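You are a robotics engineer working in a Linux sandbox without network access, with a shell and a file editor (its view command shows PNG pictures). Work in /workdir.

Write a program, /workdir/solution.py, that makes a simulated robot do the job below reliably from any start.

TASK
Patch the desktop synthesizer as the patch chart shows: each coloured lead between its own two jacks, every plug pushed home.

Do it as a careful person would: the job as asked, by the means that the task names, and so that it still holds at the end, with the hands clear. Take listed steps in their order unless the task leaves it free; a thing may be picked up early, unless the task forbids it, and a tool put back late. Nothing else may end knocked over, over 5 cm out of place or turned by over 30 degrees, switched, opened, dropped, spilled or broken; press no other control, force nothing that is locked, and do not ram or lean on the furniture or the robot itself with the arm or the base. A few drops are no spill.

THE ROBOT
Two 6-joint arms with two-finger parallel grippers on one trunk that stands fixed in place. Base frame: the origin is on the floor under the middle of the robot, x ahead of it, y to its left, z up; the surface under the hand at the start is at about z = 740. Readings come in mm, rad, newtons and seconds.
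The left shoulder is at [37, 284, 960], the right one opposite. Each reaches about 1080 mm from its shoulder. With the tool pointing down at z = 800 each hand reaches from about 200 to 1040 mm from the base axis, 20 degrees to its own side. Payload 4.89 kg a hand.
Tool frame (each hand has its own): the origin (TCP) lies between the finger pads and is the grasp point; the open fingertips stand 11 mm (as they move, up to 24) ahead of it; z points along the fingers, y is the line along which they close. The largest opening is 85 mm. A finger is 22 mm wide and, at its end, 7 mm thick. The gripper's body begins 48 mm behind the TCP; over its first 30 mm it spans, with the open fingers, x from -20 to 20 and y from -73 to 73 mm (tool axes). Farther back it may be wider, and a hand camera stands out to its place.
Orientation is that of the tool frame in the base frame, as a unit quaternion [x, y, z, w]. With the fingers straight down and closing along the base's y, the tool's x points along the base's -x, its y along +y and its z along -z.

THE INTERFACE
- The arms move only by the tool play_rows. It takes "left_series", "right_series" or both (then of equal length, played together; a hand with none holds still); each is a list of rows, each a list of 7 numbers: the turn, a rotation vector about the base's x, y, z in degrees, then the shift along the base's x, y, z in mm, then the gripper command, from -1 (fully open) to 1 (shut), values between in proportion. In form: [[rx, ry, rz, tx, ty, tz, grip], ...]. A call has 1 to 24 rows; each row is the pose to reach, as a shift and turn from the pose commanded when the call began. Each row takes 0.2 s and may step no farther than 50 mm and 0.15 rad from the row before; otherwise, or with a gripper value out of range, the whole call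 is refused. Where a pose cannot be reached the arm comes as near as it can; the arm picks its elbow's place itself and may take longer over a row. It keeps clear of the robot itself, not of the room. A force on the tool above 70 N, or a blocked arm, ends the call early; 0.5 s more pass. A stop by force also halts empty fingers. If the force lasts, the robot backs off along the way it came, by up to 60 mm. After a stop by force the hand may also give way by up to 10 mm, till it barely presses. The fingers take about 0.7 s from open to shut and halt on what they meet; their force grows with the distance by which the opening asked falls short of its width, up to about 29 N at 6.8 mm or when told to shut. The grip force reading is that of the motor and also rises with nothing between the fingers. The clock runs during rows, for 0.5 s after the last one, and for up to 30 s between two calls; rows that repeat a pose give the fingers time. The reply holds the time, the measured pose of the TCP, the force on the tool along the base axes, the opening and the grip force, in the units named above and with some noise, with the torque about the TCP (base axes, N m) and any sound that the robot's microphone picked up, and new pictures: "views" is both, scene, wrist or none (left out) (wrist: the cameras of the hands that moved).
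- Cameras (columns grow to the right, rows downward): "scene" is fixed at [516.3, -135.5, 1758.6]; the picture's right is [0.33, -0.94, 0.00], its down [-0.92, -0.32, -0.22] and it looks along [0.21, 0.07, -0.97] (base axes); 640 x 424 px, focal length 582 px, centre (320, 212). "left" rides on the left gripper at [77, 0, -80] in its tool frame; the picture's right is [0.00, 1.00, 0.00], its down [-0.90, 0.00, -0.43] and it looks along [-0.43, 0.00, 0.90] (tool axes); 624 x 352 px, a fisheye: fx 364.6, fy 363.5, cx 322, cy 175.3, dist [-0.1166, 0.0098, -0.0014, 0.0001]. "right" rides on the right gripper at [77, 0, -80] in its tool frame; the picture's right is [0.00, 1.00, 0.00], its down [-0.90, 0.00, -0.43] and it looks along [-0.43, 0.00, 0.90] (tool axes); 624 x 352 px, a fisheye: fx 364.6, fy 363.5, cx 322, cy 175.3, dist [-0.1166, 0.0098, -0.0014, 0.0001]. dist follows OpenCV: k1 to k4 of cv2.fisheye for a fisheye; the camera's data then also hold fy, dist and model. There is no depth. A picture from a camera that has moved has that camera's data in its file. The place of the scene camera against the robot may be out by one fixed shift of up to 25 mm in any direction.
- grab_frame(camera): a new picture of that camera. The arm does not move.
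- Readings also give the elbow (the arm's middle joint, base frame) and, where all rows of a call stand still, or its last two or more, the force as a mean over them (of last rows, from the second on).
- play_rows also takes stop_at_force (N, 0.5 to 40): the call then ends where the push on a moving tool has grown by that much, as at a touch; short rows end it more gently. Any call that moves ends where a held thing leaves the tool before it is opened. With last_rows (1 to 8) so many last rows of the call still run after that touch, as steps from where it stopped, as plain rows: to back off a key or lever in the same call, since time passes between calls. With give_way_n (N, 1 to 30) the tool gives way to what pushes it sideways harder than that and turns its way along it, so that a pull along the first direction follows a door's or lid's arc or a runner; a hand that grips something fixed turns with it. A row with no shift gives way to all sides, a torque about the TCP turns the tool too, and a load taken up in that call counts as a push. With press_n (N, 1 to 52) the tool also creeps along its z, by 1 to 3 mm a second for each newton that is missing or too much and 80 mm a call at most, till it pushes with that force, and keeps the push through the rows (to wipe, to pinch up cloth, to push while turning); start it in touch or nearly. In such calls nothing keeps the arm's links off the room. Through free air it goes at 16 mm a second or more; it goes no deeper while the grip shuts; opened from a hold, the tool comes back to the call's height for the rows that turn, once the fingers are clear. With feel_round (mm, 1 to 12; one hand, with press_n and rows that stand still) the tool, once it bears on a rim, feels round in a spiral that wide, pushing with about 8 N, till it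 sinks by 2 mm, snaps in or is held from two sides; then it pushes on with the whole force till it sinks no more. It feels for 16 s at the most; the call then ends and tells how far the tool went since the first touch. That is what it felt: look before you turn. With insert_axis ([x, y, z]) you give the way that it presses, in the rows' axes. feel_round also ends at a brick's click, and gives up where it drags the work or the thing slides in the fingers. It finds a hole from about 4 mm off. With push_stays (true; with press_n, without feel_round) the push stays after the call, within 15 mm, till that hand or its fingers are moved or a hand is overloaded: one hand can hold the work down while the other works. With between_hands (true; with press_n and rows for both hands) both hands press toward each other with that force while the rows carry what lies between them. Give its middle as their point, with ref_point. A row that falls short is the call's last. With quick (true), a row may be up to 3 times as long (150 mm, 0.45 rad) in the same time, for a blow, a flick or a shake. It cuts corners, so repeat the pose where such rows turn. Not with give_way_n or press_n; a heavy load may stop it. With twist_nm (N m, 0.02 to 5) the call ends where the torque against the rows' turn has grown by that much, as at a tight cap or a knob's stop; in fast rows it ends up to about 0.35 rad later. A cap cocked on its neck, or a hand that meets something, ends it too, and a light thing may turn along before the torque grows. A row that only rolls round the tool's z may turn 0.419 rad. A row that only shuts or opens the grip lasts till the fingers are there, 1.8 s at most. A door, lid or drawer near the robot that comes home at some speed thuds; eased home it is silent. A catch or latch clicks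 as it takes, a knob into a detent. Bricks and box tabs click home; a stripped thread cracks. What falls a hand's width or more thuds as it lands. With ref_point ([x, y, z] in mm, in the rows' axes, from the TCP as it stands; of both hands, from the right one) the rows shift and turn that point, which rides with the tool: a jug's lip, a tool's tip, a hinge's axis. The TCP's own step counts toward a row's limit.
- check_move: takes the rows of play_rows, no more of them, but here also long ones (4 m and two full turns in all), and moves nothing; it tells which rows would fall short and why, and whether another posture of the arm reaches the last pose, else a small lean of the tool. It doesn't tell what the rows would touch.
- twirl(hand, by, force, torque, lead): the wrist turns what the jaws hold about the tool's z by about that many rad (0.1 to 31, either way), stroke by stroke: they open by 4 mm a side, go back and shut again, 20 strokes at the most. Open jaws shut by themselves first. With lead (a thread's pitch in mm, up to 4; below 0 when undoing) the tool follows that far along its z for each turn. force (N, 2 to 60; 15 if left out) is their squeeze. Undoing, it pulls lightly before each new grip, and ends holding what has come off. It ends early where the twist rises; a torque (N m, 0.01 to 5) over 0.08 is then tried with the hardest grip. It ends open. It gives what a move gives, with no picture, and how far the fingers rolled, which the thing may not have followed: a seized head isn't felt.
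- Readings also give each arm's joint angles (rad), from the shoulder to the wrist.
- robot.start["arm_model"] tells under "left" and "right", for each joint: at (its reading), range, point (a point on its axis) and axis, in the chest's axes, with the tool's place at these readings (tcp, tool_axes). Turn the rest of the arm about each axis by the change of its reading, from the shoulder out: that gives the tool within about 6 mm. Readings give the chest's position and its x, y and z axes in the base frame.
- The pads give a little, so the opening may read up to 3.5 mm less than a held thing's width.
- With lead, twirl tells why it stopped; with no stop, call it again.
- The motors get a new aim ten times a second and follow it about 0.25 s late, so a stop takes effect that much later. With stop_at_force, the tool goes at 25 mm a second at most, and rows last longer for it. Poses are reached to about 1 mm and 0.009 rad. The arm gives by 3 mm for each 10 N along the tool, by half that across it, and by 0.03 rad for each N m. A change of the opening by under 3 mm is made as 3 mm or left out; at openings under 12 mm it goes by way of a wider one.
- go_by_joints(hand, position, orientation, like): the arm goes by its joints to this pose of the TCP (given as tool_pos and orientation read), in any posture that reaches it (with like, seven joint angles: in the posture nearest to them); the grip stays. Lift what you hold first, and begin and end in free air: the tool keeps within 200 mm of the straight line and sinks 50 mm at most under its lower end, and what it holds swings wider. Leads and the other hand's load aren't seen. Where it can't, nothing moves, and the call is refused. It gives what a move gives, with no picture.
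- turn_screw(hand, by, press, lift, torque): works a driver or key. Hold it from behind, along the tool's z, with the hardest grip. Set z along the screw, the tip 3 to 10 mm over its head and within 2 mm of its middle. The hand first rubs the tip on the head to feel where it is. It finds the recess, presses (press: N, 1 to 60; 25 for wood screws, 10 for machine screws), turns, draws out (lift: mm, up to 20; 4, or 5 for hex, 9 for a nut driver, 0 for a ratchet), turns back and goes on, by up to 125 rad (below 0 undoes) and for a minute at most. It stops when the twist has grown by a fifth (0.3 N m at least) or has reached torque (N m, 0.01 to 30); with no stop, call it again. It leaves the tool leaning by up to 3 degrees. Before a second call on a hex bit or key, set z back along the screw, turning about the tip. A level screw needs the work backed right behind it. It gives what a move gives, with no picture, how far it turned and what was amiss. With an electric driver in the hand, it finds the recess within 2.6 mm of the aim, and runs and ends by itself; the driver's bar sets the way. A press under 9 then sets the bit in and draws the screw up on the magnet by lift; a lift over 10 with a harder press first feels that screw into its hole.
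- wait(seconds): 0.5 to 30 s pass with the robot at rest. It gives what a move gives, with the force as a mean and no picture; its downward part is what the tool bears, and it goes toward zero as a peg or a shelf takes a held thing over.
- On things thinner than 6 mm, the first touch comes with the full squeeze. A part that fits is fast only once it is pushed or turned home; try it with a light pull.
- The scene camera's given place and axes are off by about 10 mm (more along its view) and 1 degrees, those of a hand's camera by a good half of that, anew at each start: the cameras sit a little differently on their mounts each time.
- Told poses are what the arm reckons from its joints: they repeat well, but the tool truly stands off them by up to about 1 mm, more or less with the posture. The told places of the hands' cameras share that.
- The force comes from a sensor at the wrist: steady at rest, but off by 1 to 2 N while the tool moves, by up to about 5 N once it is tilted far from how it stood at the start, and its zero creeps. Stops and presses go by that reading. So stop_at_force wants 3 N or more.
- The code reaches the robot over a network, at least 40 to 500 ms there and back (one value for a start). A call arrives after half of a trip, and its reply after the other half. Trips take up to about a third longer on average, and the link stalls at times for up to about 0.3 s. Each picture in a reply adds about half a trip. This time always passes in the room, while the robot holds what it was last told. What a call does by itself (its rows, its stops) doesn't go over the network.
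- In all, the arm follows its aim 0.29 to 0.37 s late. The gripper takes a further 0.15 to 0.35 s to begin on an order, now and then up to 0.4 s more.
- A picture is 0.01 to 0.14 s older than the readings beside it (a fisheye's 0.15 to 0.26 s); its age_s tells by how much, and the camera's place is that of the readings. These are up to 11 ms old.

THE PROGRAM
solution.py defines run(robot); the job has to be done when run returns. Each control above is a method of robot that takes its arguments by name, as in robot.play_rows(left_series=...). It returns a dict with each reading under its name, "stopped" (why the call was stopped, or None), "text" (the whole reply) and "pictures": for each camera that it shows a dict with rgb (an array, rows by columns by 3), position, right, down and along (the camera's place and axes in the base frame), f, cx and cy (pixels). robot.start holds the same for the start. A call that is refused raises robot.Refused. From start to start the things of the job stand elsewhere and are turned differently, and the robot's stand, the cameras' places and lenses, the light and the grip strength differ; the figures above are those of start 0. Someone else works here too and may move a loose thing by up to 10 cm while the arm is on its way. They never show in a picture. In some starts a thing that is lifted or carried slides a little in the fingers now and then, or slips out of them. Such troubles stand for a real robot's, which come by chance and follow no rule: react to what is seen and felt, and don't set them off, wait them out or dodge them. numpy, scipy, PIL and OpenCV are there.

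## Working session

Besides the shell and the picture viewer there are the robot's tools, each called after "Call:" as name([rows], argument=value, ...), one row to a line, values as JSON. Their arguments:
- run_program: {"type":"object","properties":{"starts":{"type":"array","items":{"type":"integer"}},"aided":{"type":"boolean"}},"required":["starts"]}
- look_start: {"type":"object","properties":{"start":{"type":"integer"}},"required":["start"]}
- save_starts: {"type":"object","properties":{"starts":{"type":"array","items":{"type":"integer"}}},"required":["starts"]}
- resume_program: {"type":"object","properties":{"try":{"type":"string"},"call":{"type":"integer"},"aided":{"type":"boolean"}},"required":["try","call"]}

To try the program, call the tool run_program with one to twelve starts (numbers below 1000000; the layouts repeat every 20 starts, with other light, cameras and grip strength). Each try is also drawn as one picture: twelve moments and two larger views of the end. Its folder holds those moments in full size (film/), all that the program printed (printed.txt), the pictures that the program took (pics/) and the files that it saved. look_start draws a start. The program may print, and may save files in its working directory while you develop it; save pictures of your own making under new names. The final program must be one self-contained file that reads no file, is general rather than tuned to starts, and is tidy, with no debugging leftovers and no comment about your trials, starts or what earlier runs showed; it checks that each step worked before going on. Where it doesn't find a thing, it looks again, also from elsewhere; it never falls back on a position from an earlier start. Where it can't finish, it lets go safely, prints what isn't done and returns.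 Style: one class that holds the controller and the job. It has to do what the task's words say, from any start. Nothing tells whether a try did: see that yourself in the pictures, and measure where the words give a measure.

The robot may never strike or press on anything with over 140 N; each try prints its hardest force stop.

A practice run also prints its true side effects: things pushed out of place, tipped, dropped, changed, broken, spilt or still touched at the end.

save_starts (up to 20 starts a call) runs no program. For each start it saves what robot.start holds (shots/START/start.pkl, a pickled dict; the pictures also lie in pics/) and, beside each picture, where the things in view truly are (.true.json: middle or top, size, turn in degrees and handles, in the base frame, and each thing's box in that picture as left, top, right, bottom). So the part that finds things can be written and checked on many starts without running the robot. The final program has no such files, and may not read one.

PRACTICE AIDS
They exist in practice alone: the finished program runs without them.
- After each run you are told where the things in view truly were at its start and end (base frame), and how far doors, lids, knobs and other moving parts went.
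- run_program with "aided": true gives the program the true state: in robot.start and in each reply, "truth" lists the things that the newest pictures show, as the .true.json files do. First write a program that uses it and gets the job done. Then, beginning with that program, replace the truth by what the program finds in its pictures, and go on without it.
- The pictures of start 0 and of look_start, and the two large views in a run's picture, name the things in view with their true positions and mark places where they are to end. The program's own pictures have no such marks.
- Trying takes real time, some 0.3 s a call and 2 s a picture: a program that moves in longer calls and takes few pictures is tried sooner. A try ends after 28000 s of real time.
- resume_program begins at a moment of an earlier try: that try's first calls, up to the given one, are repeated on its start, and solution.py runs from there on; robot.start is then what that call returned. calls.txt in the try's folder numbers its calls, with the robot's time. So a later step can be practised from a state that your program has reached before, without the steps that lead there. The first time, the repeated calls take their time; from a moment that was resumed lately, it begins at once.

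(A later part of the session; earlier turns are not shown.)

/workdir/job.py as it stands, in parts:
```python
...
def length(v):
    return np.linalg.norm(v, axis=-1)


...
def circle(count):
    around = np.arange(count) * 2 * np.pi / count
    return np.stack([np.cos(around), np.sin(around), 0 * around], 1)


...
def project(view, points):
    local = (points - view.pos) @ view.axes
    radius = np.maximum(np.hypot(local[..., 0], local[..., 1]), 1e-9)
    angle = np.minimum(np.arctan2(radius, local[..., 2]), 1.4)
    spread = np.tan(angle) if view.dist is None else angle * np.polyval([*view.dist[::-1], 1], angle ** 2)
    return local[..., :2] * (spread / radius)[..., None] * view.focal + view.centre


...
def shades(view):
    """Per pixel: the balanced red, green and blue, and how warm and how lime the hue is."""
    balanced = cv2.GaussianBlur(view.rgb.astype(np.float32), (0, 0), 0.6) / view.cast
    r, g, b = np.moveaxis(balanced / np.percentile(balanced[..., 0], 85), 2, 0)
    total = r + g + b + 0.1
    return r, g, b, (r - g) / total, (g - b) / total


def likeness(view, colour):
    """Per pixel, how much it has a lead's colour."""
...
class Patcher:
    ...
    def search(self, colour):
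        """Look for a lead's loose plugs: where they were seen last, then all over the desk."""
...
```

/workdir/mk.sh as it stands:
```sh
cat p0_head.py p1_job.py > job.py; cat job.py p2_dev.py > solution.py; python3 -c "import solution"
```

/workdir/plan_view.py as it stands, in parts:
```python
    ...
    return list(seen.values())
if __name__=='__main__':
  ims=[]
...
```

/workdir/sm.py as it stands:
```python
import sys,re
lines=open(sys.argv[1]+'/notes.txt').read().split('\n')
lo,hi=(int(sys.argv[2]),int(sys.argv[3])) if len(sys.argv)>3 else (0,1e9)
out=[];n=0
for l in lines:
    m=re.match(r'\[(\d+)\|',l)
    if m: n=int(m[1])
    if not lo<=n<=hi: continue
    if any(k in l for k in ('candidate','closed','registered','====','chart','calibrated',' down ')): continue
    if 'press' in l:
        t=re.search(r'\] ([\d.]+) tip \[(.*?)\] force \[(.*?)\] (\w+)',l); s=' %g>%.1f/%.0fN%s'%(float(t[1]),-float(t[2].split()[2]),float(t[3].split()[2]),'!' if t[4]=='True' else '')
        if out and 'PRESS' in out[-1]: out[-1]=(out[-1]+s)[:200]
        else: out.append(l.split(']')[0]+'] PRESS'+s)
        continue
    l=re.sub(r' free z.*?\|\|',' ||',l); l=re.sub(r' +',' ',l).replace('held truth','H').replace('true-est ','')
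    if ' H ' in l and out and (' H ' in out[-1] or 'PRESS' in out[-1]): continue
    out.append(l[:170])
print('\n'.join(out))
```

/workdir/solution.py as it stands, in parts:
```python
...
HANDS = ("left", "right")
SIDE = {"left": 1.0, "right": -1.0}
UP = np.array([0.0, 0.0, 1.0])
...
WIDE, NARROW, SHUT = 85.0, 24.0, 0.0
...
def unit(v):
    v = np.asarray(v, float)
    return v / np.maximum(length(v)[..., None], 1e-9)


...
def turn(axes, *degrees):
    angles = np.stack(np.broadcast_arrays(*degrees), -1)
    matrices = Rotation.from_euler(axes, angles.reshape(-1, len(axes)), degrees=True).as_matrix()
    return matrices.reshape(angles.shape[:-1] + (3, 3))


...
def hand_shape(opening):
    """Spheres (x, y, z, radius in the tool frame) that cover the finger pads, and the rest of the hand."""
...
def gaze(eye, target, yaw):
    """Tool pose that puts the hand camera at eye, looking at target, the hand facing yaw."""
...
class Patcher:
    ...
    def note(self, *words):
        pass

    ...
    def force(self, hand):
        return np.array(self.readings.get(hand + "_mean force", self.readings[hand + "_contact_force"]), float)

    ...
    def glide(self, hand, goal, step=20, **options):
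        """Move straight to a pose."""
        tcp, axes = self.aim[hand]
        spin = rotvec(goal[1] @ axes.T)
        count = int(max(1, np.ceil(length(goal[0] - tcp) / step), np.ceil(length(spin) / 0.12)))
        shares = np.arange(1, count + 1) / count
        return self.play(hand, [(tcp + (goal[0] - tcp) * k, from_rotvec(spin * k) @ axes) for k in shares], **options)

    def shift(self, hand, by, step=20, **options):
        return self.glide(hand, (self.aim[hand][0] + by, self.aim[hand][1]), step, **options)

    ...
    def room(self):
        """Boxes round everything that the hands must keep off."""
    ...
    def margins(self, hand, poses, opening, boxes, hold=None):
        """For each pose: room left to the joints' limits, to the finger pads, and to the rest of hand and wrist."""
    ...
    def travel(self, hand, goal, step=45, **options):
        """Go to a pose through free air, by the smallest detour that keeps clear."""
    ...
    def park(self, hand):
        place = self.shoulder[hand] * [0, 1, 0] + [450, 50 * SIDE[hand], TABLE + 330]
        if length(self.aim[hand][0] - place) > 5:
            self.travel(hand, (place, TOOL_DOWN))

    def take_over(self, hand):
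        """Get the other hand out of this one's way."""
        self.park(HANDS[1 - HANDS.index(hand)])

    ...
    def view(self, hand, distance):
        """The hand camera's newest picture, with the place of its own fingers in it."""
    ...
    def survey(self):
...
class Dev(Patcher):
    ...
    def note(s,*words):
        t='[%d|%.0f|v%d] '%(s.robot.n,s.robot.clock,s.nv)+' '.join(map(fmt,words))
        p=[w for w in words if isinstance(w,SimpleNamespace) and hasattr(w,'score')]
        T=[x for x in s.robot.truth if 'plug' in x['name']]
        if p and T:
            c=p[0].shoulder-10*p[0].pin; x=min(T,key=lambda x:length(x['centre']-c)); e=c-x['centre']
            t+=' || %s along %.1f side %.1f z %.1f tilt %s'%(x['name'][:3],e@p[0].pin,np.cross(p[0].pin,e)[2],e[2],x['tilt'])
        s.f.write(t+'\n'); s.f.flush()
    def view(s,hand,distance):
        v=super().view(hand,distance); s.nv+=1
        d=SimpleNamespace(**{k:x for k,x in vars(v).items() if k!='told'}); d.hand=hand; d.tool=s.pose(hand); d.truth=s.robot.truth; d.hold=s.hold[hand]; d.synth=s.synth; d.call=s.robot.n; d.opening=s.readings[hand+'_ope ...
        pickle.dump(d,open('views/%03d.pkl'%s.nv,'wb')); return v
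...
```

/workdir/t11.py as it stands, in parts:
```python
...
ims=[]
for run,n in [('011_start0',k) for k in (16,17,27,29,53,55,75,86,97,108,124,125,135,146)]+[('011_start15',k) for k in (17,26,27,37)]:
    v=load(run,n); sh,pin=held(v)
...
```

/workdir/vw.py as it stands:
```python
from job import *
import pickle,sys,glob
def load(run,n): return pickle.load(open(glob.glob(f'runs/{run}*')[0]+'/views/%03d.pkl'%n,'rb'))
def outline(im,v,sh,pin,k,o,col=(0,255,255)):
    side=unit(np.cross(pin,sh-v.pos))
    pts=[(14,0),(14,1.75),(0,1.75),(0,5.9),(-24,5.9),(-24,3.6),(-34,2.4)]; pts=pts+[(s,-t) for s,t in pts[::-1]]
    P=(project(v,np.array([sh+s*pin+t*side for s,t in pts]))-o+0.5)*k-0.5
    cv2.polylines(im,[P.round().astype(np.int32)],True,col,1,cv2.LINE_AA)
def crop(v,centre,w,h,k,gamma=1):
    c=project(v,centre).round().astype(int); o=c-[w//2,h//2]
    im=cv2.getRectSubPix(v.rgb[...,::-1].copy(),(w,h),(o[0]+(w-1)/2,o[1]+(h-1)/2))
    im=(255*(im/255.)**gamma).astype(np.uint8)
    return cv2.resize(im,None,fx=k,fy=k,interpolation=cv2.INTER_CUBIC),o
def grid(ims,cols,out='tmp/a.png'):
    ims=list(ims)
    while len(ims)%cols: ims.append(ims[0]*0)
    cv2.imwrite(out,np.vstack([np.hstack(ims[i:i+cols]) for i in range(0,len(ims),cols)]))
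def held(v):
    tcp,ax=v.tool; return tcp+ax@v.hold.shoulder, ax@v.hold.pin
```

```bash
cd /workdir; for s in 0 15 17 7 8 2 5; do echo "== $s"; python3 sm.py runs/012_start$s | grep -v -e examined -e "last look" -e "^  " -e Traceback | sed -E 's/^\[[0-9|v]+\] //; s/\.0([],])/\1/g; s/ \[\(\[[0-9, -]+\], [0-9.-]+\)\]$//' | awk '/^draw [0-9]/{printf "%s ", $0; next}{print}' | cut -c1-260; done
```

```text
== 0
gap red -15.49
before [([665, -354, 746], 90, 111.0), ([680, -391, 746], 90, 111.0)]
grasp right slant 39 depth 5 roll 0 cost -3.9
H red [-0.89 -0.14 -0.3 ] tilt 90 yaw 111.00 est tilt 90.0 open 11.50
draw 0 [ 0.17 -0.09 -0.04] 11.50 draw 40 [-0.14 -0.12 -0.08] 11.50 draw 80 [-0.15 -0.11 0.14] 11.50 draw 120 [ 0.07 -0.1 0.02] 11.50 drawn [([602, -340, 746], 90, 88.0), ([568, -435, 759], 91, 111.0)]
draw 160 [-0.02 0.11 0.01] 11.50 draw 200 [-0.25 0.17 0.01] 11.50 drawn [([550, -313, 746], 90, 63.0), ([493, -464, 760], 91, 111.0)] []
draw 240 [-0.35 -0.36 0.18] 11.50 draw 280 [ 0.08 -0.06 -0.14] 11.50 drawn [([524, -326, 677], 34, 31.0), ([419, -493, 761], 91, 111.0)] []
lift 150 [-5.49 -3.7 -2.79]
lift 300 [-5.55 -4.34 -3.9 ]
lifted [([549, -357, 747], 35, -82.0), ([668, -354, 1049], 1, 94.0)] []
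lift 400 [-5.66 -4.36 -3.9 ]
lifted [([599, -355, 825], 21, -89.0), ([669, -354, 1149], 1, 94.0)] []
lift 470 [-5.49 -4.28 -4.09]
lifted [([728, -354, 886], 5, -98.0), ([669, -354, 1218], 1, 94.0)] []
target [ 694.98 -229.09 790.41]
hanging [([718, -307, 884], 7, -99.0), ([697, -269, 1218], 1, 94.0)] []
hanging [([719, -300, 884], 5, -98.0), ([697, -269, 1218], 1, 94.0)] []
hanging [([720, -295, 884], 5, -98.0), ([697, -269, 1218], 1, 94.0)] []
touch [([723, -277, 829], 2, -97.0), ([697, -269, 1164], 1, 94.0)] []
tip [([723, -254, 813], 19, -100.0), ([692, -189, 1139], 1, 94.0)] []
laid [([732, -237, 796], 90, -7.0), ([685, -100, 1039], 1, 94.0)]
insert red (1, 0) yaw 3.77
H red [-0.34 -0.5 -1.3 ] tilt 1 yaw 94.00 est tilt 0.1 open 11.50
PRESS 3.5>2.3/3N 8>6.4/4N 21>13.4/15N!
end [([736, -226, 796], 90, 163.0), ([718, -73, 800], 0, 93.0)] []

== 15
gap red -15.48
before [([564, -242, 746], 90, 115.0), ([580, -278, 746], 90, 115.0)]
grasp right slant 39 depth 5 roll 0 cost -4.1
H red [-1.87 -1.17 -0.1 ] tilt 90 yaw 115.00 est tilt 90.0 open 11.50
draw 0 [0.3 0.23 1.15] 11.50 draw 40 [0.13 0.14 0.66] 11.50 draw 80 [0.61 0.05 0.89] 11.50 draw 120 [0.44 0.28 0.82] 11.50 drawn [([454, -292, 756], 90, 115.0), ([544, -334, 746], 90, 137.0)]
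draw 160 [0.24 0.19 0.89] 11.50 draw 200 [0.03 0.18 0.73] 11.50 drawn [([382, -326, 756], 90, 115.0), ([541, -367, 746], 90, 171.0)] []
draw 240 [-0.15 0.08 0.8 ] 11.50 draw 280 [0.1 0.11 0.83] 11.50 drawn [([309, -358, 756], 90, 115.0), ([543, -375, 746], 90, -153.0)] []
 File "solution.py", line 1118, in run
 try: d.work()
 ~~~~~~^^
 File "solution.py", line 1098, in work
 s.travel(hand,above(other,TABLE+h),30,rest=2)
 ~~~~~~~~^^^^^^^^^^^^^^^^^^^^^^^^^^^^^^^^^^^^^
 File "solution.py", line 571, in travel
 raise RuntimeError(f"the {hand} hand has no free way")
RuntimeError: the right hand has no free way


== 17
gap red -15.81
before [([547, -102, 746], 90, 87.0), ([545, -142, 746], 90, 87.0)]
grasp right slant 10 depth 5 roll 0 cost -8.6
H red [-1.32 0.44 -0.4 ] tilt 90 yaw 86.00 est tilt 90.0 open 11.50
draw 0 [-0.14 0.17 1.16] 11.50 draw 40 [0.37 0.13 0.99] 11.50 draw 80 [0.18 0. 1.09] 11.50 draw 120 [0.25 0.03 0.99] 11.50 drawn [([428, -96, 756], 90, 86.0), ([515, -157, 746], 90, 88.0)]
draw 160 [0.47 0.11 1.15] 11.50 draw 200 [1.36 0.17 1.23] 11.50 drawn [([348, -91, 756], 90, 86.0), ([572, -208, 746], 90, 117.0)] []
draw 240 [ 1.52 -0.07 0.98] 11.50 draw 280 [13.99 -0.68 0.4 ] 11.50 drawn [([273, -86, 756], 89, 87.0), ([641, -184, 746], 92, 178.0)] []
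PLAY the right hand was held up (stopped in row 10 (right hand): the held thing left the tool; the commanded pose is now the measured one)
 File "solution.py", line 1118, in run
 try: d.work()
 ~~~~~~^^
 File "solution.py", line 1098, in work
 s.travel(hand,above(other,TABLE+h),30,rest=2)
 ~~~~~~~~^^^^^^^^^^^^^^^^^^^^^^^^^^^^^^^^^^^^^
 File "solution.py", line 581, in travel
 self.play(hand, rows, **options)
 ~~~~~~~~~^^^^^^^^^^^^^^^^^^^^^^^
 File "solution.py", line 1042, in play
 try: r=super().play(hand,poses,rest,picture)
 ~~~~~~~~~~~~^^^^^^^^^^^^^^^^^^^^^^^^^
 File "solution.py", line 487, in play
 raise RuntimeError(f"the {hand} hand was held up ({reply['stopped']})")
RuntimeError: the right hand was held up (stopped in row 10 (right hand): the held thing left the tool; the commanded pose is now the measured one)


== 7
gap red 70.28
gap green -16.30
before [([629, 122, 746], 90, 58.0), ([607, 88, 746], 90, 58.0)] []
grasp left slant 39 depth 5 roll 0 cost -6.2
H gre [-0.35 1.14 0.06] tilt 90 yaw 58.00 est tilt 89.9 open 11.60
draw 0 [0.16 0.01 0.3 ] 11.60 draw 40 [0.3 0.32 0.29] 11.60 draw 80 [0.82 0.27 0.39] 11.60 draw 120 [ 0.45 -0.33 0.41] 11.60 drawn [([527, 185, 755], 90, 58.0), ([602, 72, 746], 90, 50.0)] []
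draw 160 [ 1.36 -0.42 0.19] 11.60 draw 200 [ 2.67 -0.67 0.21] 11.60 drawn [([459, 227, 756], 90, 58.0), ([674, -26, 746], 92, 127.0)] []
draw 240 [12.58 -7.98 -0.52] 11.60 draw 280 [12.34 -9.25 -0.14] 11.60 drawn [([396, 267, 756], 89, 57.0), ([632, 20, 746], 92, 98.0)] []
lift 150 [ 1.61 -0.7 3.8 ]
PLAY the left hand was held up (stopped in row 7 (left hand): the held thing left the tool; the commanded pose is now the measured one)
 File "solution.py", line 1118, in run
 try: d.work()
 ~~~~~~^^
 File "solution.py", line 1098, in work
 s.travel(hand,above(other,TABLE+h),30,rest=2)
 ~~~~~~~~^^^^^^^^^^^^^^^^^^^^^^^^^^^^^^^^^^^^^
 File "solution.py", line 581, in travel
 self.play(hand, rows, **options)
 ~~~~~~~~~^^^^^^^^^^^^^^^^^^^^^^^
 File "solution.py", line 1042, in play
 try: r=super().play(hand,poses,rest,picture)
 ~~~~~~~~~~~~^^^^^^^^^^^^^^^^^^^^^^^^^
 File "solution.py", line 487, in play
 raise RuntimeError(f"the {hand} hand was held up ({reply['stopped']})")
RuntimeError: the left hand was held up (stopped in row 7 (left hand): the held thing left the tool; the commanded pose is now the measured one)


== 8
gap red 40.67
gap green -14.97
before [([659, 130, 746], 90, 80.0), ([652, 91, 746], 90, 80.0)] []
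grasp left slant 39 depth 5 roll 0 cost -6.2
H gre [-0.46 1.22 -0.6 ] tilt 90 yaw 80.00 est tilt 90.0 open 11.60
draw 0 [ 0.14 -0.26 -0.01] 11.60 draw 40 [ 0.46 -0.35 -0.05] 11.60 draw 80 [ 0.28 -0.38 0. ] 11.60 draw 120 [ 0.12 -0.4 -0.32] 11.60 drawn [([540, 149, 756], 90, 80.0), ([565, 89, 664], 13, 63.0)] []
draw 160 [ 0.28 -0.29 -0.12] 11.60 draw 200 [ 0.26 -0.44 0.01] 11.60 drawn [([462, 162, 755], 90, 80.0), ([553, 79, 382], 10, -117.0)] []
draw 240 [ 0.05 -0.06 -0.17] 11.60 draw 280 [ 0.57 -0.18 0.03] 11.60 drawn [([382, 175, 755], 90, 80.0), ([478, 131, 376], 6, -111.0)] []
lift 150 [-0.52 1.99 4.21]
lift 300 [-0.55 1.84 3.36]
lifted [([655, 90, 1048], 1, 99.0), ([591, 94, 713], 17, -85.0)]
lift 400 [-0.55 2.1 3.76]
lifted [([655, 90, 1148], 0, 99.0), ([733, 91, 815], 7, -80.0)] []
lift 470 [-0.66 2.3 3.95]
lifted [([656, 90, 1218], 0, 99.0), ([673, 92, 880], 5, -84.0)] []
target [763.28 -30.65 790.93]
hanging [([757, 9, 1218], 0, 99.0), ([746, 43, 882], 11, -84.0)] []
hanging [([757, 9, 1218], 0, 99.0), ([754, 37, 881], 9, -83.0)] []
hanging [([757, 9, 1218], 0, 99.0), ([760, 32, 880], 8, -83.0)] []
touch [([757, 9, 1164], 0, 99.0), ([780, 17, 826], 4, -83.0)]
tip [([769, -70, 1139], 0, 99.0), ([788, 0, 812], 23, -82.0)]
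laid [([782, -159, 1039], 0, 99.0), ([798, -13, 798], 75, -162.0)]
insert green (5, 0) yaw 8.39
H gre [ 0.04 1.05 -1.84] tilt 0 yaw 99.00 est tilt 0.0 open 11.60
PRESS 3.5>2.1/3N 8>4.2/6N 8>4.7/5N 8>4.9/6N 21>14.2/12N!
end [([818, -178, 800], 0, 99.0), ([805, -24, 796], 90, 28.0)] []

== 2
gap red 92.85
gap green 93.29
before [([678, -178, 746], 90, 64.0), ([661, -214, 746], 90, 64.0)]
grasp right slant 50 depth 5 roll 0 cost -7.8
H red [0.35 0.12 0.16] tilt 90 yaw 64.00 est tilt 89.9 open 11.50
lift 150 [ 1.39 -0.47 -2.92]
lift 300 [ 1.5 -0.02 -3.5 ]
lifted [([695, -176, 761], 30, -79.0), ([680, -181, 1050], 1, 103.0)] []
lift 400 [ 1.03 -0.01 -3.39]
lifted [([732, -183, 825], 0, -91.0), ([680, -181, 1149], 0, 103.0)] []
lift 470 [ 1.29 0.08 -3.22]
lifted [([712, -175, 892], 4, -89.0), ([679, -181, 1220], 0, 103.0)] []
target [596.09 -20.5 788.99]
hanging [([663, -96, 894], 6, -96.0), ([602, -60, 1220], 0, 103.0)] []
hanging [([654, -83, 892], 3, -94.0), ([602, -60, 1220], 0, 103.0)] []
hanging [([648, -74, 891], 2, -92.0), ([602, -60, 1220], 0, 103.0)] []
touch [([640, -59, 835], 2, -90.0), ([602, -60, 1164], 0, 103.0)] []
tip [([633, 22, 814], 2, -87.0), ([589, 19, 1139], 0, 103.0)] []
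laid [([639, 48, 798], 74, -12.0), ([575, 108, 1039], 0, 103.0)] []
insert red (1, 0) yaw 9.33
H red [0.11 0.37 0.06] tilt 0 yaw 103.00 est tilt 0.1 open 11.50
PRESS 3.5>2.3/3N 8>6.2/4N 21>12.9/16N!
end [([635, 39, 796], 90, 177.0), ([604, 138, 800], 1, 104.0)] []

== 5
gap red -2.58
before [([783, -356, 746], 90, 117.0), ([801, -391, 746], 90, 117.0)]
grasp right slant 10 depth 5 roll 0 cost -8.6
H red [-0.21 -0.59 -0.2 ] tilt 90 yaw 116.00 est tilt 90.0 open 11.50
draw 0 [-0.38 -0.31 0.53] 11.50 draw 40 [-0.48 -0.38 0.45] 11.50 draw 80 [-0.4 -0.4 0.39] 11.50 draw 120 [-0.66 -0.42 0.21] 11.50 drawn [([774, -352, 746], 90, 99.0), ([694, -444, 755], 90, 116.0)]
draw 160 [-0.74 -0.4 0.06] 11.50 draw 200 [-0.34 -0.07 0.46] 11.50 drawn [([765, -345, 746], 90, 63.0), ([622, -480, 755], 90, 116.0)] []
draw 240 [-0.2 -0.55 -0.09] 11.50 draw 280 [-0.47 -0.31 0.29] 11.50 drawn [([776, -351, 746], 90, 30.0), ([551, -516, 755], 90, 116.0)] []
lift 150 [-3.05 0.06 -2.46]
lift 300 [-3.39 -0.5 -3.17]
lifted [([784, -344, 757], 46, -124.0), ([787, -354, 1049], 1, 93.0)]
lift 400 [-3.1 -0.39 -3.26]
lifted [([822, -432, 823], 12, 131.0), ([787, -354, 1150], 1, 93.0)] []
lift 470 [-3.35 -0.2 -3.53]
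lifted [([799, -381, 885], 4, 133.0), ([787, -354, 1220], 1, 93.0)] []
target [ 753.48 -220.26 788.84]
hanging [([785, -338, 891], 12, 130.0), ([756, -260, 1219], 1, 93.0)] []
hanging [([784, -332, 890], 11, 130.0), ([756, -260, 1219], 1, 93.0)] []
hanging [([783, -329, 889], 10, 130.0), ([756, -260, 1219], 1, 93.0)] []
touch [([779, -314, 831], 8, 131.0), ([756, -260, 1163], 1, 93.0)] []
tip [([773, -268, 813], 16, 126.0), ([753, -179, 1139], 1, 93.0)] []
laid [([767, -227, 798], 75, 144.0), ([748, -90, 1038], 1, 93.0)]
 File "solution.py", line 1118, in run
 try: d.work()
 ~~~~~~^^
 File "solution.py", line 1112, in work
 s.insert(hand,colour,jack)
 ~~~~~~~~^^^^^^^^^^^^^^^^^^
 File "solution.py", line 886, in insert
 raise RuntimeError(f"the {hand} hand can't bring the {colour} plug to its jack")
RuntimeError: the right hand can't bring the red plug to its jack
```

```bash
cd /workdir && for s in 7 17; do grep calibrated runs/012_start$s/notes.txt | cut -c1-150; grep -E "drawn|before" runs/012_start$s/notes.txt | cut -c1-200; ls runs/012_start$s/pics | grep scene.png; done; python3 - <<'E'
from vw import *
import glob
ims=[]
for s,c in ((7,(270,290)),(17,(400,300))):
    fs=sorted(glob.glob(f'runs/012_start{s}/pics/*scene.png'))
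    for f in fs[1:5]:
        im=cv2.imread(f); x,y=c
        ims.append(cv2.resize(im[max(y-110,0):y+110,x-110:x+110],None,fx=1.7,fy=1.7,interpolation=cv2.INTER_CUBIC))
grid(ims,4)
E
```

```text
[5|16|v4] calibrated left [ 0.65 -3.27  7.51  0.25  0.25  0.03] [776.95 -88.72 790.6   -6.1 ] True
[11|37|v9] calibrated right [ 4.12  3.77 11.13  0.19 -0.09  0.2 ] [776.85 -88.57 789.6   -6.42] True
[21|65|v17] before [([629.0, 122.0, 746.0], 90, 58.0), ([607.0, 88.0, 746.0], 90, 58.0)] []
[31|84|v19] drawn [([527.0, 185.0, 755.0], 90, 58.0), ([602.0, 72.0, 746.0], 90, 50.0)] []
[34|89|v19] drawn [([459.0, 227.0, 756.0], 90, 58.0), ([674.0, -26.0, 746.0], 92, 127.0)] []
[37|94|v19] drawn [([396.0, 267.0, 756.0], 89, 57.0), ([632.0, 20.0, 746.0], 92, 98.0)] []
000_scene.png
030_scene.png
043_scene.png
046_scene.png
049_scene.png
[5|15|v4] calibrated left [ 0.74  2.46 -0.56  0.13  0.34 -0.12] [713.02  -7.3  791.31  -6.76] True
[11|35|v9] calibrated right [ 6.06  3.7  -3.15 -0.39  0.65 -0.34] [712.09  -7.6  790.09  -6.99] True
[17|51|v14] before [([547.0, -102.0, 746.0], 90, 87.0), ([545.0, -142.0, 746.0], 90, 87.0)] [([712.0, -7.0, 772.0], -97.0)]
[27|70|v16] drawn [([428.0, -96.0, 756.0], 90, 86.0), ([515.0, -157.0, 746.0], 90, 88.0)] [([712.0, -7.0, 772.0], -97.0)]
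[30|75|v16] drawn [([348.0, -91.0, 756.0], 90, 86.0), ([572.0, -208.0, 746.0], 90, 117.0)] []
[33|79|v16] drawn [([273.0, -86.0, 756.0], 89, 87.0), ([641.0, -184.0, 746.0], 92, 178.0)] []
000_scene.png
025_scene.png
038_scene.png
041_scene.png
044_scene.png
```

View /workdir/tmp/a.png

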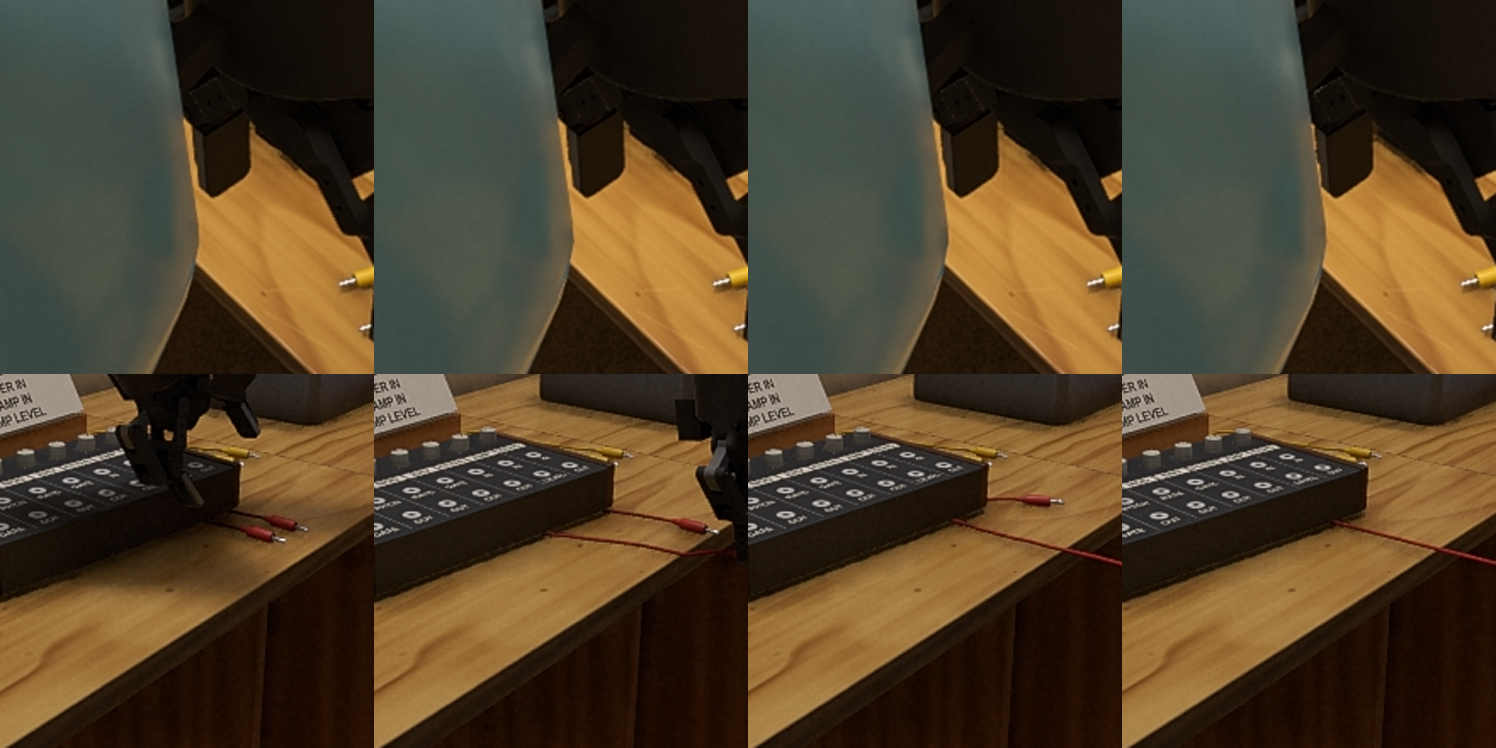

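```bash
cd /workdir && cat > x2.py <<'E'

class X(Dev):
    def truth_of(s,colour,tag):
        s.robot.grab_frame(camera='scene')
        s.note(tag,[(x['centre'],x['tilt'],x['yaw']) for x in s.robot.truth if ('plug' in x['name'] and colour in x['name']) or 'desktop' in x['name']])
    def both(s,goal,n,rest=2,**o):
        k={}
        for h in HANDS:
            d=goal[h]-s.aim[h][0]
            k[h+'_series']=[[0,0,0,*(d*min((i+1)/n,1)).tolist(),1] for i in range(n+rest)]
            s.aim[h]=(goal[h],s.aim[h][1])
        s.readings=dict(s.robot.play_rows(**k,**o))
        if s.readings['stopped']: s.note(s.readings['stopped'])
    def work(s):
        s.survey()
        ax=turn('z',s.synth[3]); base=s.synth[:3]-50*UP
        for hand,y in (('right',-130),('right',-40),('left',130)):
            s.take_over(hand); s.opening[hand]=WIDE
            target=base+ax@[-70,y*0.9,3]; eye=base+ax@[-290,y,5]
            pose=gaze(eye,target,s.synth[3])
            s.travel(hand,(pose[0]+90*UP,pose[1])); s.glide(hand,pose,15,rest=3,picture=True); s.view(hand,200)
            s.note('low',s.force(hand)); s.shift(hand,90*UP)
        # squeeze
        s.park('left')
        poses={}
        for h in HANDS:
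            sg=SIDE[h]; s.opening[h]=SHUT
            z=ax@unit([0,-sg,-1.0]); y=ax[:,0]*sg; A=np.array([np.cross(y,z),y,z]).T
            point=base+ax@[-30,sg*(162+8),35]
            pads=hand_shape(0)[0][:,:3]@A.T; lead=pads[np.argmax(pads@(-sg*ax[:,1]))]*1; lead-=y*(lead@y)
            poses[h]=(point-lead,A)
            s.note(h,s.margins(h,[poses[h]],0,s.room()), A[:,0])
            s.travel(h,(poses[h][0]+60*UP+ax[:,1]*sg*20,A)); s.glide(h,poses[h],15,rest=3)
        f0={h:s.force(h) for h in HANDS}
        def rep(tag): s.note(tag,[(s.force(h)-f0[h])@ax for h in HANDS],[(s.pose(h)[0]-poses[h][0])@ax for h in HANDS])
        s.both({h:s.aim[h][0] for h in HANDS},1); f0={h:s.force(h) for h in HANDS}
        d=0
        for d in (6,9,11,13,15,17):
            s.both({h:poses[h][0]-SIDE[h]*d*ax[:,1] for h in HANDS},2); rep('in %d'%d)
            if min(abs((s.force(h)-f0[h])@ax[:,1]) for h in HANDS)>22: break
        for up in (3,6,10,15,20):
            s.both({h:poses[h][0]-SIDE[h]*d*ax[:,1]+up*UP for h in HANDS},2); rep('up %d'%up)
        s.truth_of('red','lifted')
        s.both({h:poses[h][0]-SIDE[h]*d*ax[:,1]+20*UP+ax[:,1]*35 for h in HANDS},6); rep('aside')
        s.truth_of('red','aside')
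        s.both({h:poses[h][0]-SIDE[h]*d*ax[:,1]+ax[:,1]*35 for h in HANDS},6); rep('down')
        s.both({h:poses[h][0]+ax[:,1]*35 for h in HANDS},3); rep('open')
        s.both({h:s.aim[h][0]+80*UP for h in HANDS},4)
        s.truth_of('red','end')
def run(robot):
    d=X(robot); t=time.time()
    try: d.work()
    except Exception: d.note(traceback.format_exc()); print(traceback.format_exc()[-400:])
    print('clock',d.robot.clock,'real',round(time.time()-t))
E
sh mk.sh && cat x2.py >> solution.py && python3 -c "import solution"
```

```text
(no output)
```

Call:
run_program(starts=[17], aided=true)

```text
start 17: the program ran to its end; ended at 52 s after 18 calls; force stops 0; side effects: none; picture: runs/013_start17/film.png
truly, at the start (base frame, mm): red synth lead middle [664.0, -130.0, 742.0]; red mini plug middle [547.0, -102.0, 746.0], turned 87.0 degrees; red mini plug middle [545.0, -142.0, 746.0], turned 87.0 degrees; blue synth lead middle [803.0, 338.0, 742.0]; blue mini plug middle [683.0, 331.0, 746.0], turned 103.0 degrees; blue mini plug middle [692.0, 292.0, 746.0], turned 103.0 degrees; yellow synth lead middle [814.0, -289.0, 742.0]; yellow mini plug middle [695.0, -280.0, 746.0], turned 95.0 degrees; yellow mini plug middle [698.0, -320.0, 746.0], turned 95.0 degrees; green synth lead middle [823.0, 243.0, 742.0]; green mini plug middle [704.0, 244.0, 746.0], turned 98.0 degrees; green mini plug middle [710.0, 205.0, 746.0], turned 99.0 degrees; white synth lead middle [701.0, 355.0, 742.0]; white mini plug middle [599.0, 329.0, 746.0], turned 91.0 degrees; white mini plug middle [599.0, 289.0, 746.0], turned 91.0 degrees; desktop synthesizer middle [712.0, -7.0, 772.0], turned -97.0 degrees
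truly, at the end (base frame, mm): red synth lead middle [664.0, -130.0, 742.0]; red mini plug middle [547.0, -102.0, 746.0], turned 87.0 degrees; red mini plug middle [545.0, -142.0, 746.0], turned 87.0 degrees; blue synth lead middle [803.0, 338.0, 742.0]; blue mini plug middle [683.0, 331.0, 746.0], turned 103.0 degrees; blue mini plug middle [692.0, 292.0, 746.0], turned 103.0 degrees; yellow synth lead middle [814.0, -289.0, 742.0]; yellow mini plug middle [695.0, -280.0, 746.0], turned 95.0 degrees; yellow mini plug middle [698.0, -320.0, 746.0], turned 95.0 degrees; green synth lead middle [823.0, 243.0, 742.0]; green mini plug middle [704.0, 244.0, 746.0], turned 98.0 degrees; green mini plug middle [710.0, 205.0, 746.0], turned 99.0 degrees; white synth lead middle [701.0, 355.0, 742.0]; white mini plug middle [599.0, 329.0, 746.0], turned 91.0 degrees; white mini plug middle [599.0, 289.0, 746.0], turned 91.0 degrees; valve middle [561.0, 520.0, 791.0], turned -90.0 degrees
olution.py", line 1112, in run
    try: d.work()
         ~~~~~~^^
  File "solution.py", line 1081, in work
    s.travel(hand,(pose[0]+90*UP,pose[1])); s.glide(hand,pose,15,rest=3,picture=True); s.view(hand,200)
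    ~~~~~~~~^^^^^^^^^^^^^^^^^^^^^^^^^^^^^^
  File "solution.py", line 571, in travel
    raise RuntimeError(f"the {hand} hand has no free way")
RuntimeError: the left hand has no free way

clock 52.1 real 36
```

```bash
cd /workdir && python3 - <<'E'
from vw import *
ims=[]
for n in (10,11):
    v=load('013_start17',n); ax=turn('z',v.synth[3]); base=v.synth[:3]*[1,1,0]+740*UP
    print((v.pos-base)@ax)
    im=(255*(v.rgb[...,::-1]/255.)**0.45).astype(np.uint8)
    im=cv2.resize(im,None,fx=2.4,fy=2.4,interpolation=cv2.INTER_CUBIC)
    for y in range(-160,161,20):
        for z in (0,5):
            p=(project(v,base+ax@[-90,y,z])+.5)*2.4-.5; cv2.circle(im,tuple(p.round().astype(int)),1,(0,255,255),-1)
    ims.append(im[::-1,::-1][280:560])
grid(ims,1)
E
```

```text
[-292.65439644 -126.2793471     6.65330297]
[-292.75435174  -36.31026235    7.56302927]
```

View /workdir/tmp/a.png

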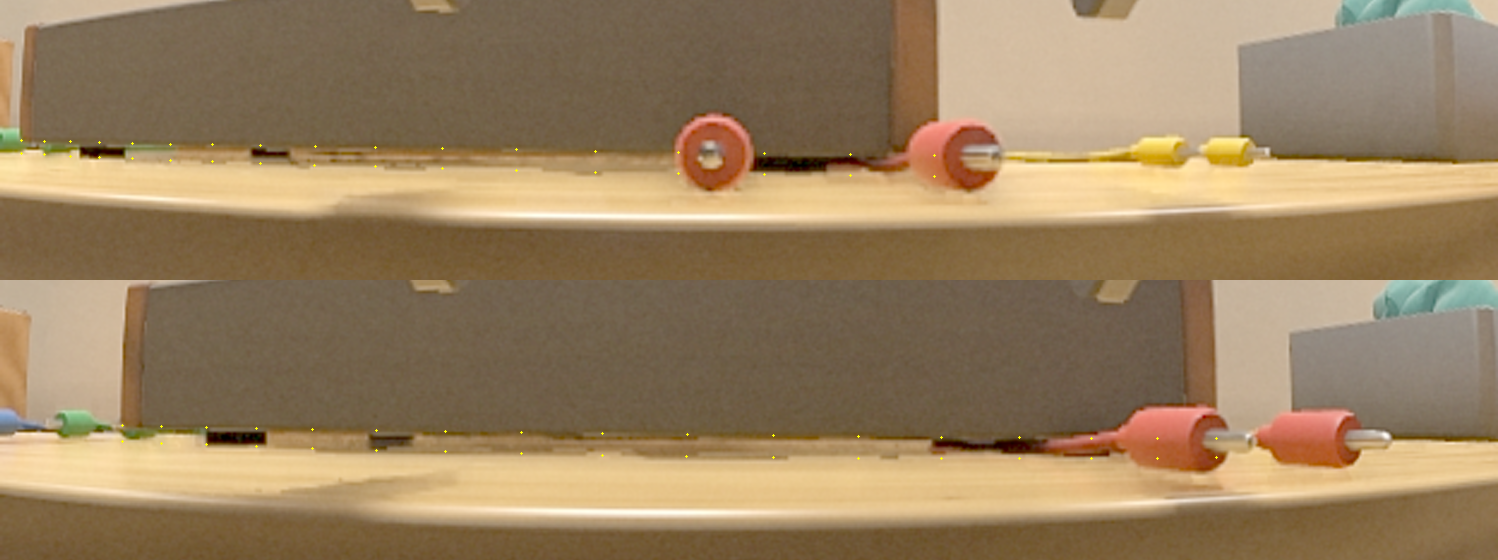

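```bash
cd /workdir && python3 - <<'E'
from vw import *
V=[load('013_start17',n) for n in (10,11)]
v=V[0]; ax=turn('z',v.synth[3]); base=v.synth[:3]*[1,1,0]+740*UP
def col(v,p): return 1498-1-((project(v,base+ax@[p[0],p[1],2])+.5)*2.4-.5)[0]
for name,obs in (('FL',((80,125),(206,266))),('RL',((250,290),(370,413)))):
    def res(x):
        r=[]
        for v,(a,b) in zip(V,obs):
            c=(v.pos-base)@ax; d=unit(x[:2]-c[:2]); n=np.array([-d[1],d[0]])
            r+=[col(v,x[:2]+x[2]*n)-a,col(v,x[:2]-x[2]*n)-b]
        return r
    f=least_squares(res,[0,130,10]); print(name,f.x.round(1),f.fun.round(1))
for p in ((-70,-120),(-70,-130),(-70,-140)): print(p,col(V[0],p),col(V[1],p))
E
sed -i "s/for hand,y in (('right',-130),('right',-40),('left',130)):/for hand,y in ():/" x2.py; sh mk.sh && cat x2.py >> solution.py
```

```text
FL [-65.1 125.4  10.8] [-0.1  0.1  0.1 -0.1]
RL [ 65.  125.3  10.5] [ 1.  -0.9 -0.8  0.8]
(-70, -120) 766.2219691888322 1064.835513792012
(-70, -130) 805.4315260290147 1096.7215114401188
(-70, -140) 844.4674677807149 1127.2398580299528
```

Call:
run_program(starts=[17], aided=true)

```text
start 17: the program ran to its end; ended at 79 s after 34 calls; force stops 0; side effects: none; picture: runs/014_start17/film.png
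truly, at the start (base frame, mm): red synth lead middle [664.0, -130.0, 742.0]; red mini plug middle [547.0, -102.0, 746.0], turned 87.0 degrees; red mini plug middle [545.0, -142.0, 746.0], turned 87.0 degrees; blue synth lead middle [803.0, 338.0, 742.0]; blue mini plug middle [683.0, 331.0, 746.0], turned 103.0 degrees; blue mini plug middle [692.0, 292.0, 746.0], turned 103.0 degrees; yellow synth lead middle [814.0, -289.0, 742.0]; yellow mini plug middle [695.0, -280.0, 746.0], turned 95.0 degrees; yellow mini plug middle [698.0, -320.0, 746.0], turned 95.0 degrees; green synth lead middle [823.0, 243.0, 742.0]; green mini plug middle [704.0, 244.0, 746.0], turned 98.0 degrees; green mini plug middle [710.0, 205.0, 746.0], turned 99.0 degrees; white synth lead middle [701.0, 355.0, 742.0]; white mini plug middle [599.0, 329.0, 746.0], turned 91.0 degrees; white mini plug middle [599.0, 289.0, 746.0], turned 91.0 degrees; desktop synthesizer middle [712.0, -7.0, 772.0], turned -97.0 degrees
truly, at the end (base frame, mm): red synth lead middle [660.0, -127.0, 742.0]; red mini plug middle [543.0, -102.0, 746.0], turned 87.0 degrees; red mini plug middle [541.0, -142.0, 746.0], turned 86.0 degrees; blue synth lead middle [803.0, 338.0, 742.0]; blue mini plug middle [683.0, 331.0, 746.0], turned 103.0 degrees; blue mini plug middle [692.0, 292.0, 746.0], turned 103.0 degrees; yellow synth lead middle [814.0, -289.0, 742.0]; yellow mini plug middle [695.0, -280.0, 746.0], turned 95.0 degrees; yellow mini plug middle [698.0, -320.0, 746.0], turned 95.0 degrees; green synth lead middle [823.0, 243.0, 742.0]; green mini plug middle [704.0, 244.0, 746.0], turned 98.0 degrees; green mini plug middle [710.0, 205.0, 746.0], turned 99.0 degrees; white synth lead middle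 [701.0, 355.0, 742.0]; white mini plug middle [599.0, 329.0, 746.0], turned 91.0 degrees; white mini plug middle [599.0, 289.0, 746.0], turned 91.0 degrees; desktop synthesizer middle [716.0, 27.0, 772.0], turned -97.0 degrees
clock 78.8 real 75
```

```bash
cd /workdir && tail -n +4 runs/014_start17/notes.txt | sed 's/array//g' | cut -c1-220
```

```text
[11|35|v9] left (([22.51]), ([8.]), ([19.85])) [ 0.09  0.7  -0.71]
[13|41|v9] right (([21.01]), ([8.]), ([19.85])) [-0.09 -0.7  -0.71]
[17|52|v9] in 6 [([-0.13,  0.26, -0.2 ]), ([ 0.06, -0.18, -0.44])] [([ 0.07, -5.95,  0.01]), ([0.25, 6.13, 0.51])]
[18|54|v9] in 9 [([-0.69,  3.67, -0.24]), ([-0.4 , -0.91, -0.42])] [([-0.14, -7.49, -0.09]), ([0.39, 9.17, 0.61])]
[19|55|v9] in 11 [([-0.97,  8.14, -0.25]), ([-1.07, -4.88, -0.31])] [([-0.14, -7.49, -0.09]), ([0.18, 9.24, 0.71])]
[20|57|v9] in 13 [([-2.01, 15.39, -0.26]), ([ -0.82, -12.65,  -0.4 ])] [([-0.13, -7.59,  0.01]), ([0.08, 9.23, 0.81])]
[21|59|v9] in 15 [([-2.6 , 19.26, -0.21]), ([ -1.16, -16.77,  -0.39])] [([-0.13, -7.59,  0.11]), ([0.06, 9.33, 0.91])]
[22|60|v9] in 17 [([-0.92, 24.6 , -0.18]), ([ -1.91, -24.34,  -0.37])] [([-0.12, -7.69,  0.21]), ([0.05, 9.43, 1.01])]
[23|62|v9] up 3 [([ 0.94, 24.83, -6.71]), ([ -1.34, -25.12,  -4.8 ])] [([-0.22, -7.7 ,  0.41]), ([0.15, 9.44, 1.11])]
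[24|64|v9] up 6 [([  0.47,  25.31, -11.03]), ([  1.83, -25.29,  -8.46])] [([-0.16, -8.2 ,  2.71]), ([1.02, 8.94, 3.41])]
[25|66|v9] up 10 [([  0.6 ,  24.13, -10.48]), ([  1.65, -24.11,  -9.13])] [([ 0.4 , -7.83,  7.11]), ([0.8 , 9.12, 7.41])]
[26|67|v9] up 15 [([  0.69,  23.92, -10.1 ]), ([  1.93, -22.83,  -9.99])] [([ 0.65, -8.2 , 12.01]), ([ 1.15,  8.66, 12.01])]
[27|69|v9] up 20 [([  1.39,  24.4 , -10.7 ]), ([  1.31, -24.68,  -9.79])] [([ 0.97, -8.36, 16.91]), ([ 0.97,  8.53, 16.91])]
[28|69|v9] lifted [([544.0, -102.0, 746.0], 90, 87.0), ([542.0, -142.0, 746.0], 90, 86.0), ([712.0, -7.0, 782.0], 8, -97.0)]
[29|72|v9] aside [([ 0.86, 21.94, -9.15]), ([ -1.84, -27.36,  -7.47])] [([ 0.04, 25.77, 17.41]), ([-0.39, 42.92, 16.81])]
[30|72|v9] aside [([543.0, -102.0, 746.0], 90, 87.0), ([541.0, -142.0, 746.0], 90, 86.0), ([715.0, 27.0, 782.0], 8, -97.0)]
[31|75|v9] down [([-3.63, 22.74,  4.8 ]), ([ -2.77, -24.37,   6.47])] [([-0.29, 26.84,  3.71]), ([-0.3 , 43.84,  2.61])]
[32|77|v9] open [([ 0.02, -0.33, -0.12]), ([ 0.06,  0.37, -0.32])] [([ 0.31, 35.17, -0.09]), ([-0.29, 35.48,  0.31])]
[34|79|v9] end [([543.0, -102.0, 746.0], 90, 87.0), ([541.0, -142.0, 746.0], 90, 86.0), ([716.0, 27.0, 772.0], 0, -97.0)]
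```

```bash
cd /workdir && grep -h "examined white" runs/011_start*/notes.txt | cut -c1-200; python3 - <<'E'
from vw import *
ims=[];likes=[]
import re
for run in ('011_start2','011_start0','011_start7','011_start15'):
    L=[l for l in open(f'runs/{run}/notes.txt') if 'examined white' in l]
    if not L: continue
    n=int(re.search(r'\|v(\d+)',L[0])[1]); c=np.array(list(map(float,re.search(r'mid \[(.*?)\]',L[0])[1].split())))
    for k in (n-1,n,n+1):
        v=load(run,k); im,o=crop(v,c,56,84,3); ims.append(im)
        w=SimpleNamespace(**{**vars(v),'rgb':np.repeat((likeness(v,'white')*255).astype(np.uint8)[...,None],3,2)}); likes.append(crop(w,c,56,84,3)[0])
grid(ims+likes,len(ims))
E
```

```text
[264|596|v116] examined white mid [617.9 210.  749.2] head 191 el 5.0 sc 0.73 [0.42 0.77] || whi along 0.2 side -0.6 z 3.4 tilt 90
[271|618|v122] examined white mid [618.1 210.1 749.4] head 189 el 6.0 sc 0.73 [0.71 0.74] || whi along 0.1 side -0.7 z 3.6 tilt 90
[356|768|v132] examined white mid [698.2 117.4 751.1] head 158 el -11.6 sc 0.68 [0.55 0.79] || whi along -0.8 side -0.3 z 2.7 tilt 76
[380|821|v143] examined white mid [637.1  96.8 750. ] head 123 el -14.7 sc 0.81 [0.74 0.86] || whi along -0.9 side 0.3 z 1.5 tilt 74
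[202|537|v115] examined white mid [557. 454. 748.] head 178 el 4.9 sc 0.74 [0.76 0.71] || whi along 1.2 side 1.0 z 2.2 tilt 90
[209|564|v121] examined white mid [556.7 413.9 748.6] head 178 el 4.7 sc 0.76 [0.7  0.79] || whi along 0.5 side 1.0 z 2.7 tilt 90
[216|590|v127] examined white mid [556.9 413.5 748.2] head 179 el 4.2 sc 0.80 [0.77 0.8 ] || whi along 0.3 side 1.4 z 2.3 tilt 90
[301|751|v137] examined white mid [673.3 326.8 742.1] head 343 el -31.4 sc 0.74 [0.   0.75] || whi along 75.2 side -11.9 z -5.0 tilt 86
[311|795|v146] examined white mid [578.2 110.5 852.1] head 180 el 40.0 sc 0.65 [0.69 0.51] || yel along 19.2 side 14.9 z 53.3 tilt 0
[197|555|v126] examined white mid [654.9 305.5 745.9] head 174 el 0.0 sc 0.68 [0.53 0.81] free z 748.4 el 2.7 sc 0.69 || whi along -1.0 side 1.1 z -0.1 tilt 90
[204|580|v132] examined white mid [650.5 265.7 745.9] head 173 el 0.0 sc 0.65 [0.5  0.78] free z 748.4 el 3.1 sc 0.65 || whi along -1.7 side 0.9 z -0.1 tilt 90
[224|632|v143] examined white mid [706.8 176.9 749.8] head 120 el -11.7 sc 0.80 [0.73 0.85] || whi along -1.4 side 0.8 z 1.4 tilt 77
```

View /workdir/tmp/a.png

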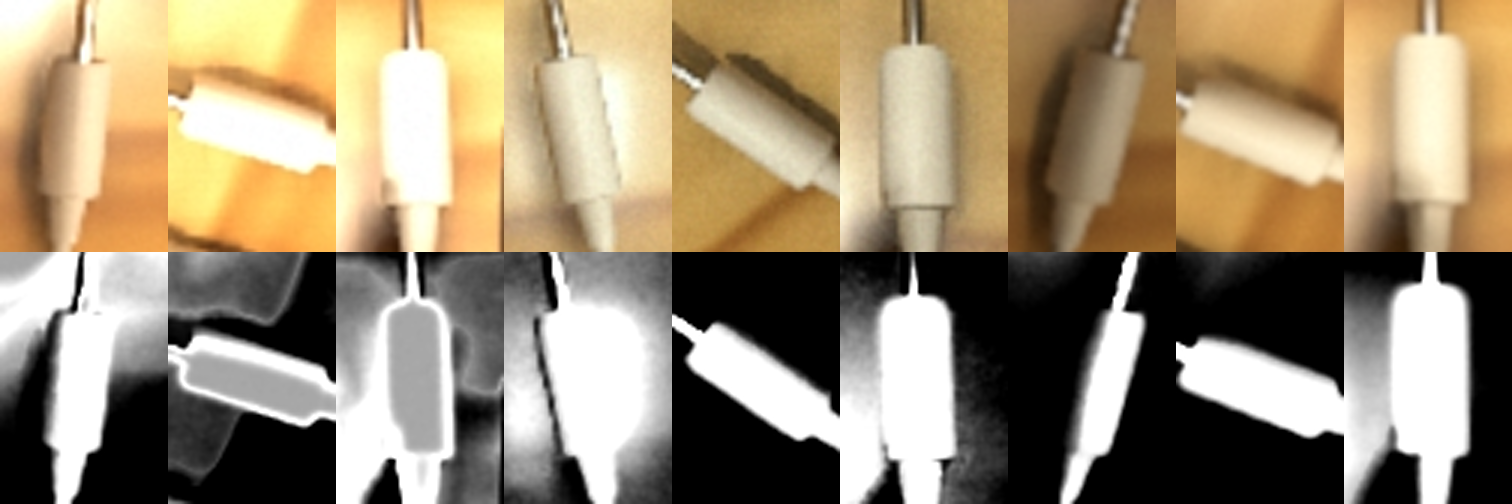

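```bash
cd /workdir && cat > t13.py <<'E'
from vw import *
import re
def cases(colour):
    out=[]
    for run in sorted(glob.glob('runs/01[1-9]_*')+glob.glob('runs/0[2-9][0-9]_*')):
        try: L=[l for l in open(f'{run}/notes.txt') if 'examined '+colour in l and '|| '+colour[:3] in l]
        except OSError: continue
        for l in L:
            n=int(re.search(r'\|v(\d+)',l)[1]); c=np.array(list(map(float,re.search(r'mid \[(.*?)\]',l)[1].split())))
            h,e=map(float,re.search(r'head (\S+) el (\S+)',l).groups()); pin=turn('ZY',h,-e)[:,0]
            vs=[pickle.load(open(run+'/views/%03d.pkl'%k,'rb')) for k in (n-1,n)]
            T=[x for v in vs for x in (v.truth or []) if 'plug' in x['name'] and colour in x['name']]
            if not T: continue
            t=min(T,key=lambda x:length(x['centre']-c))
            if length(t['centre']-c)<10: out.append((run[5:],n,vs,c,pin,t))
    return out
if __name__=='__main__':
    C=cases('white'); rows=[[],[],[]]
    for run,n,vs,c,pin,t in C[:1]+C[2:3]+C[4:5]+C[7:8]:
        for v in vs:
            rows[0].append(crop(v,c,56,84,3)[0])
            r,g,b,warm,lime=shades(v)
            for row,m in ((rows[1],np.log((r+.02)/(b+.02))/1.2),(rows[2],np.log((g+.02)/(b+.02))/0.8)):
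                w=SimpleNamespace(**{**vars(v),'rgb':np.repeat((np.clip(m,0,1)*255).astype(np.uint8)[...,None],3,2)}); row.append(crop(w,c,56,84,3)[0])
    grid(sum(rows,[]),8)
E
python3 t13.py
```

```text
(no output)
```

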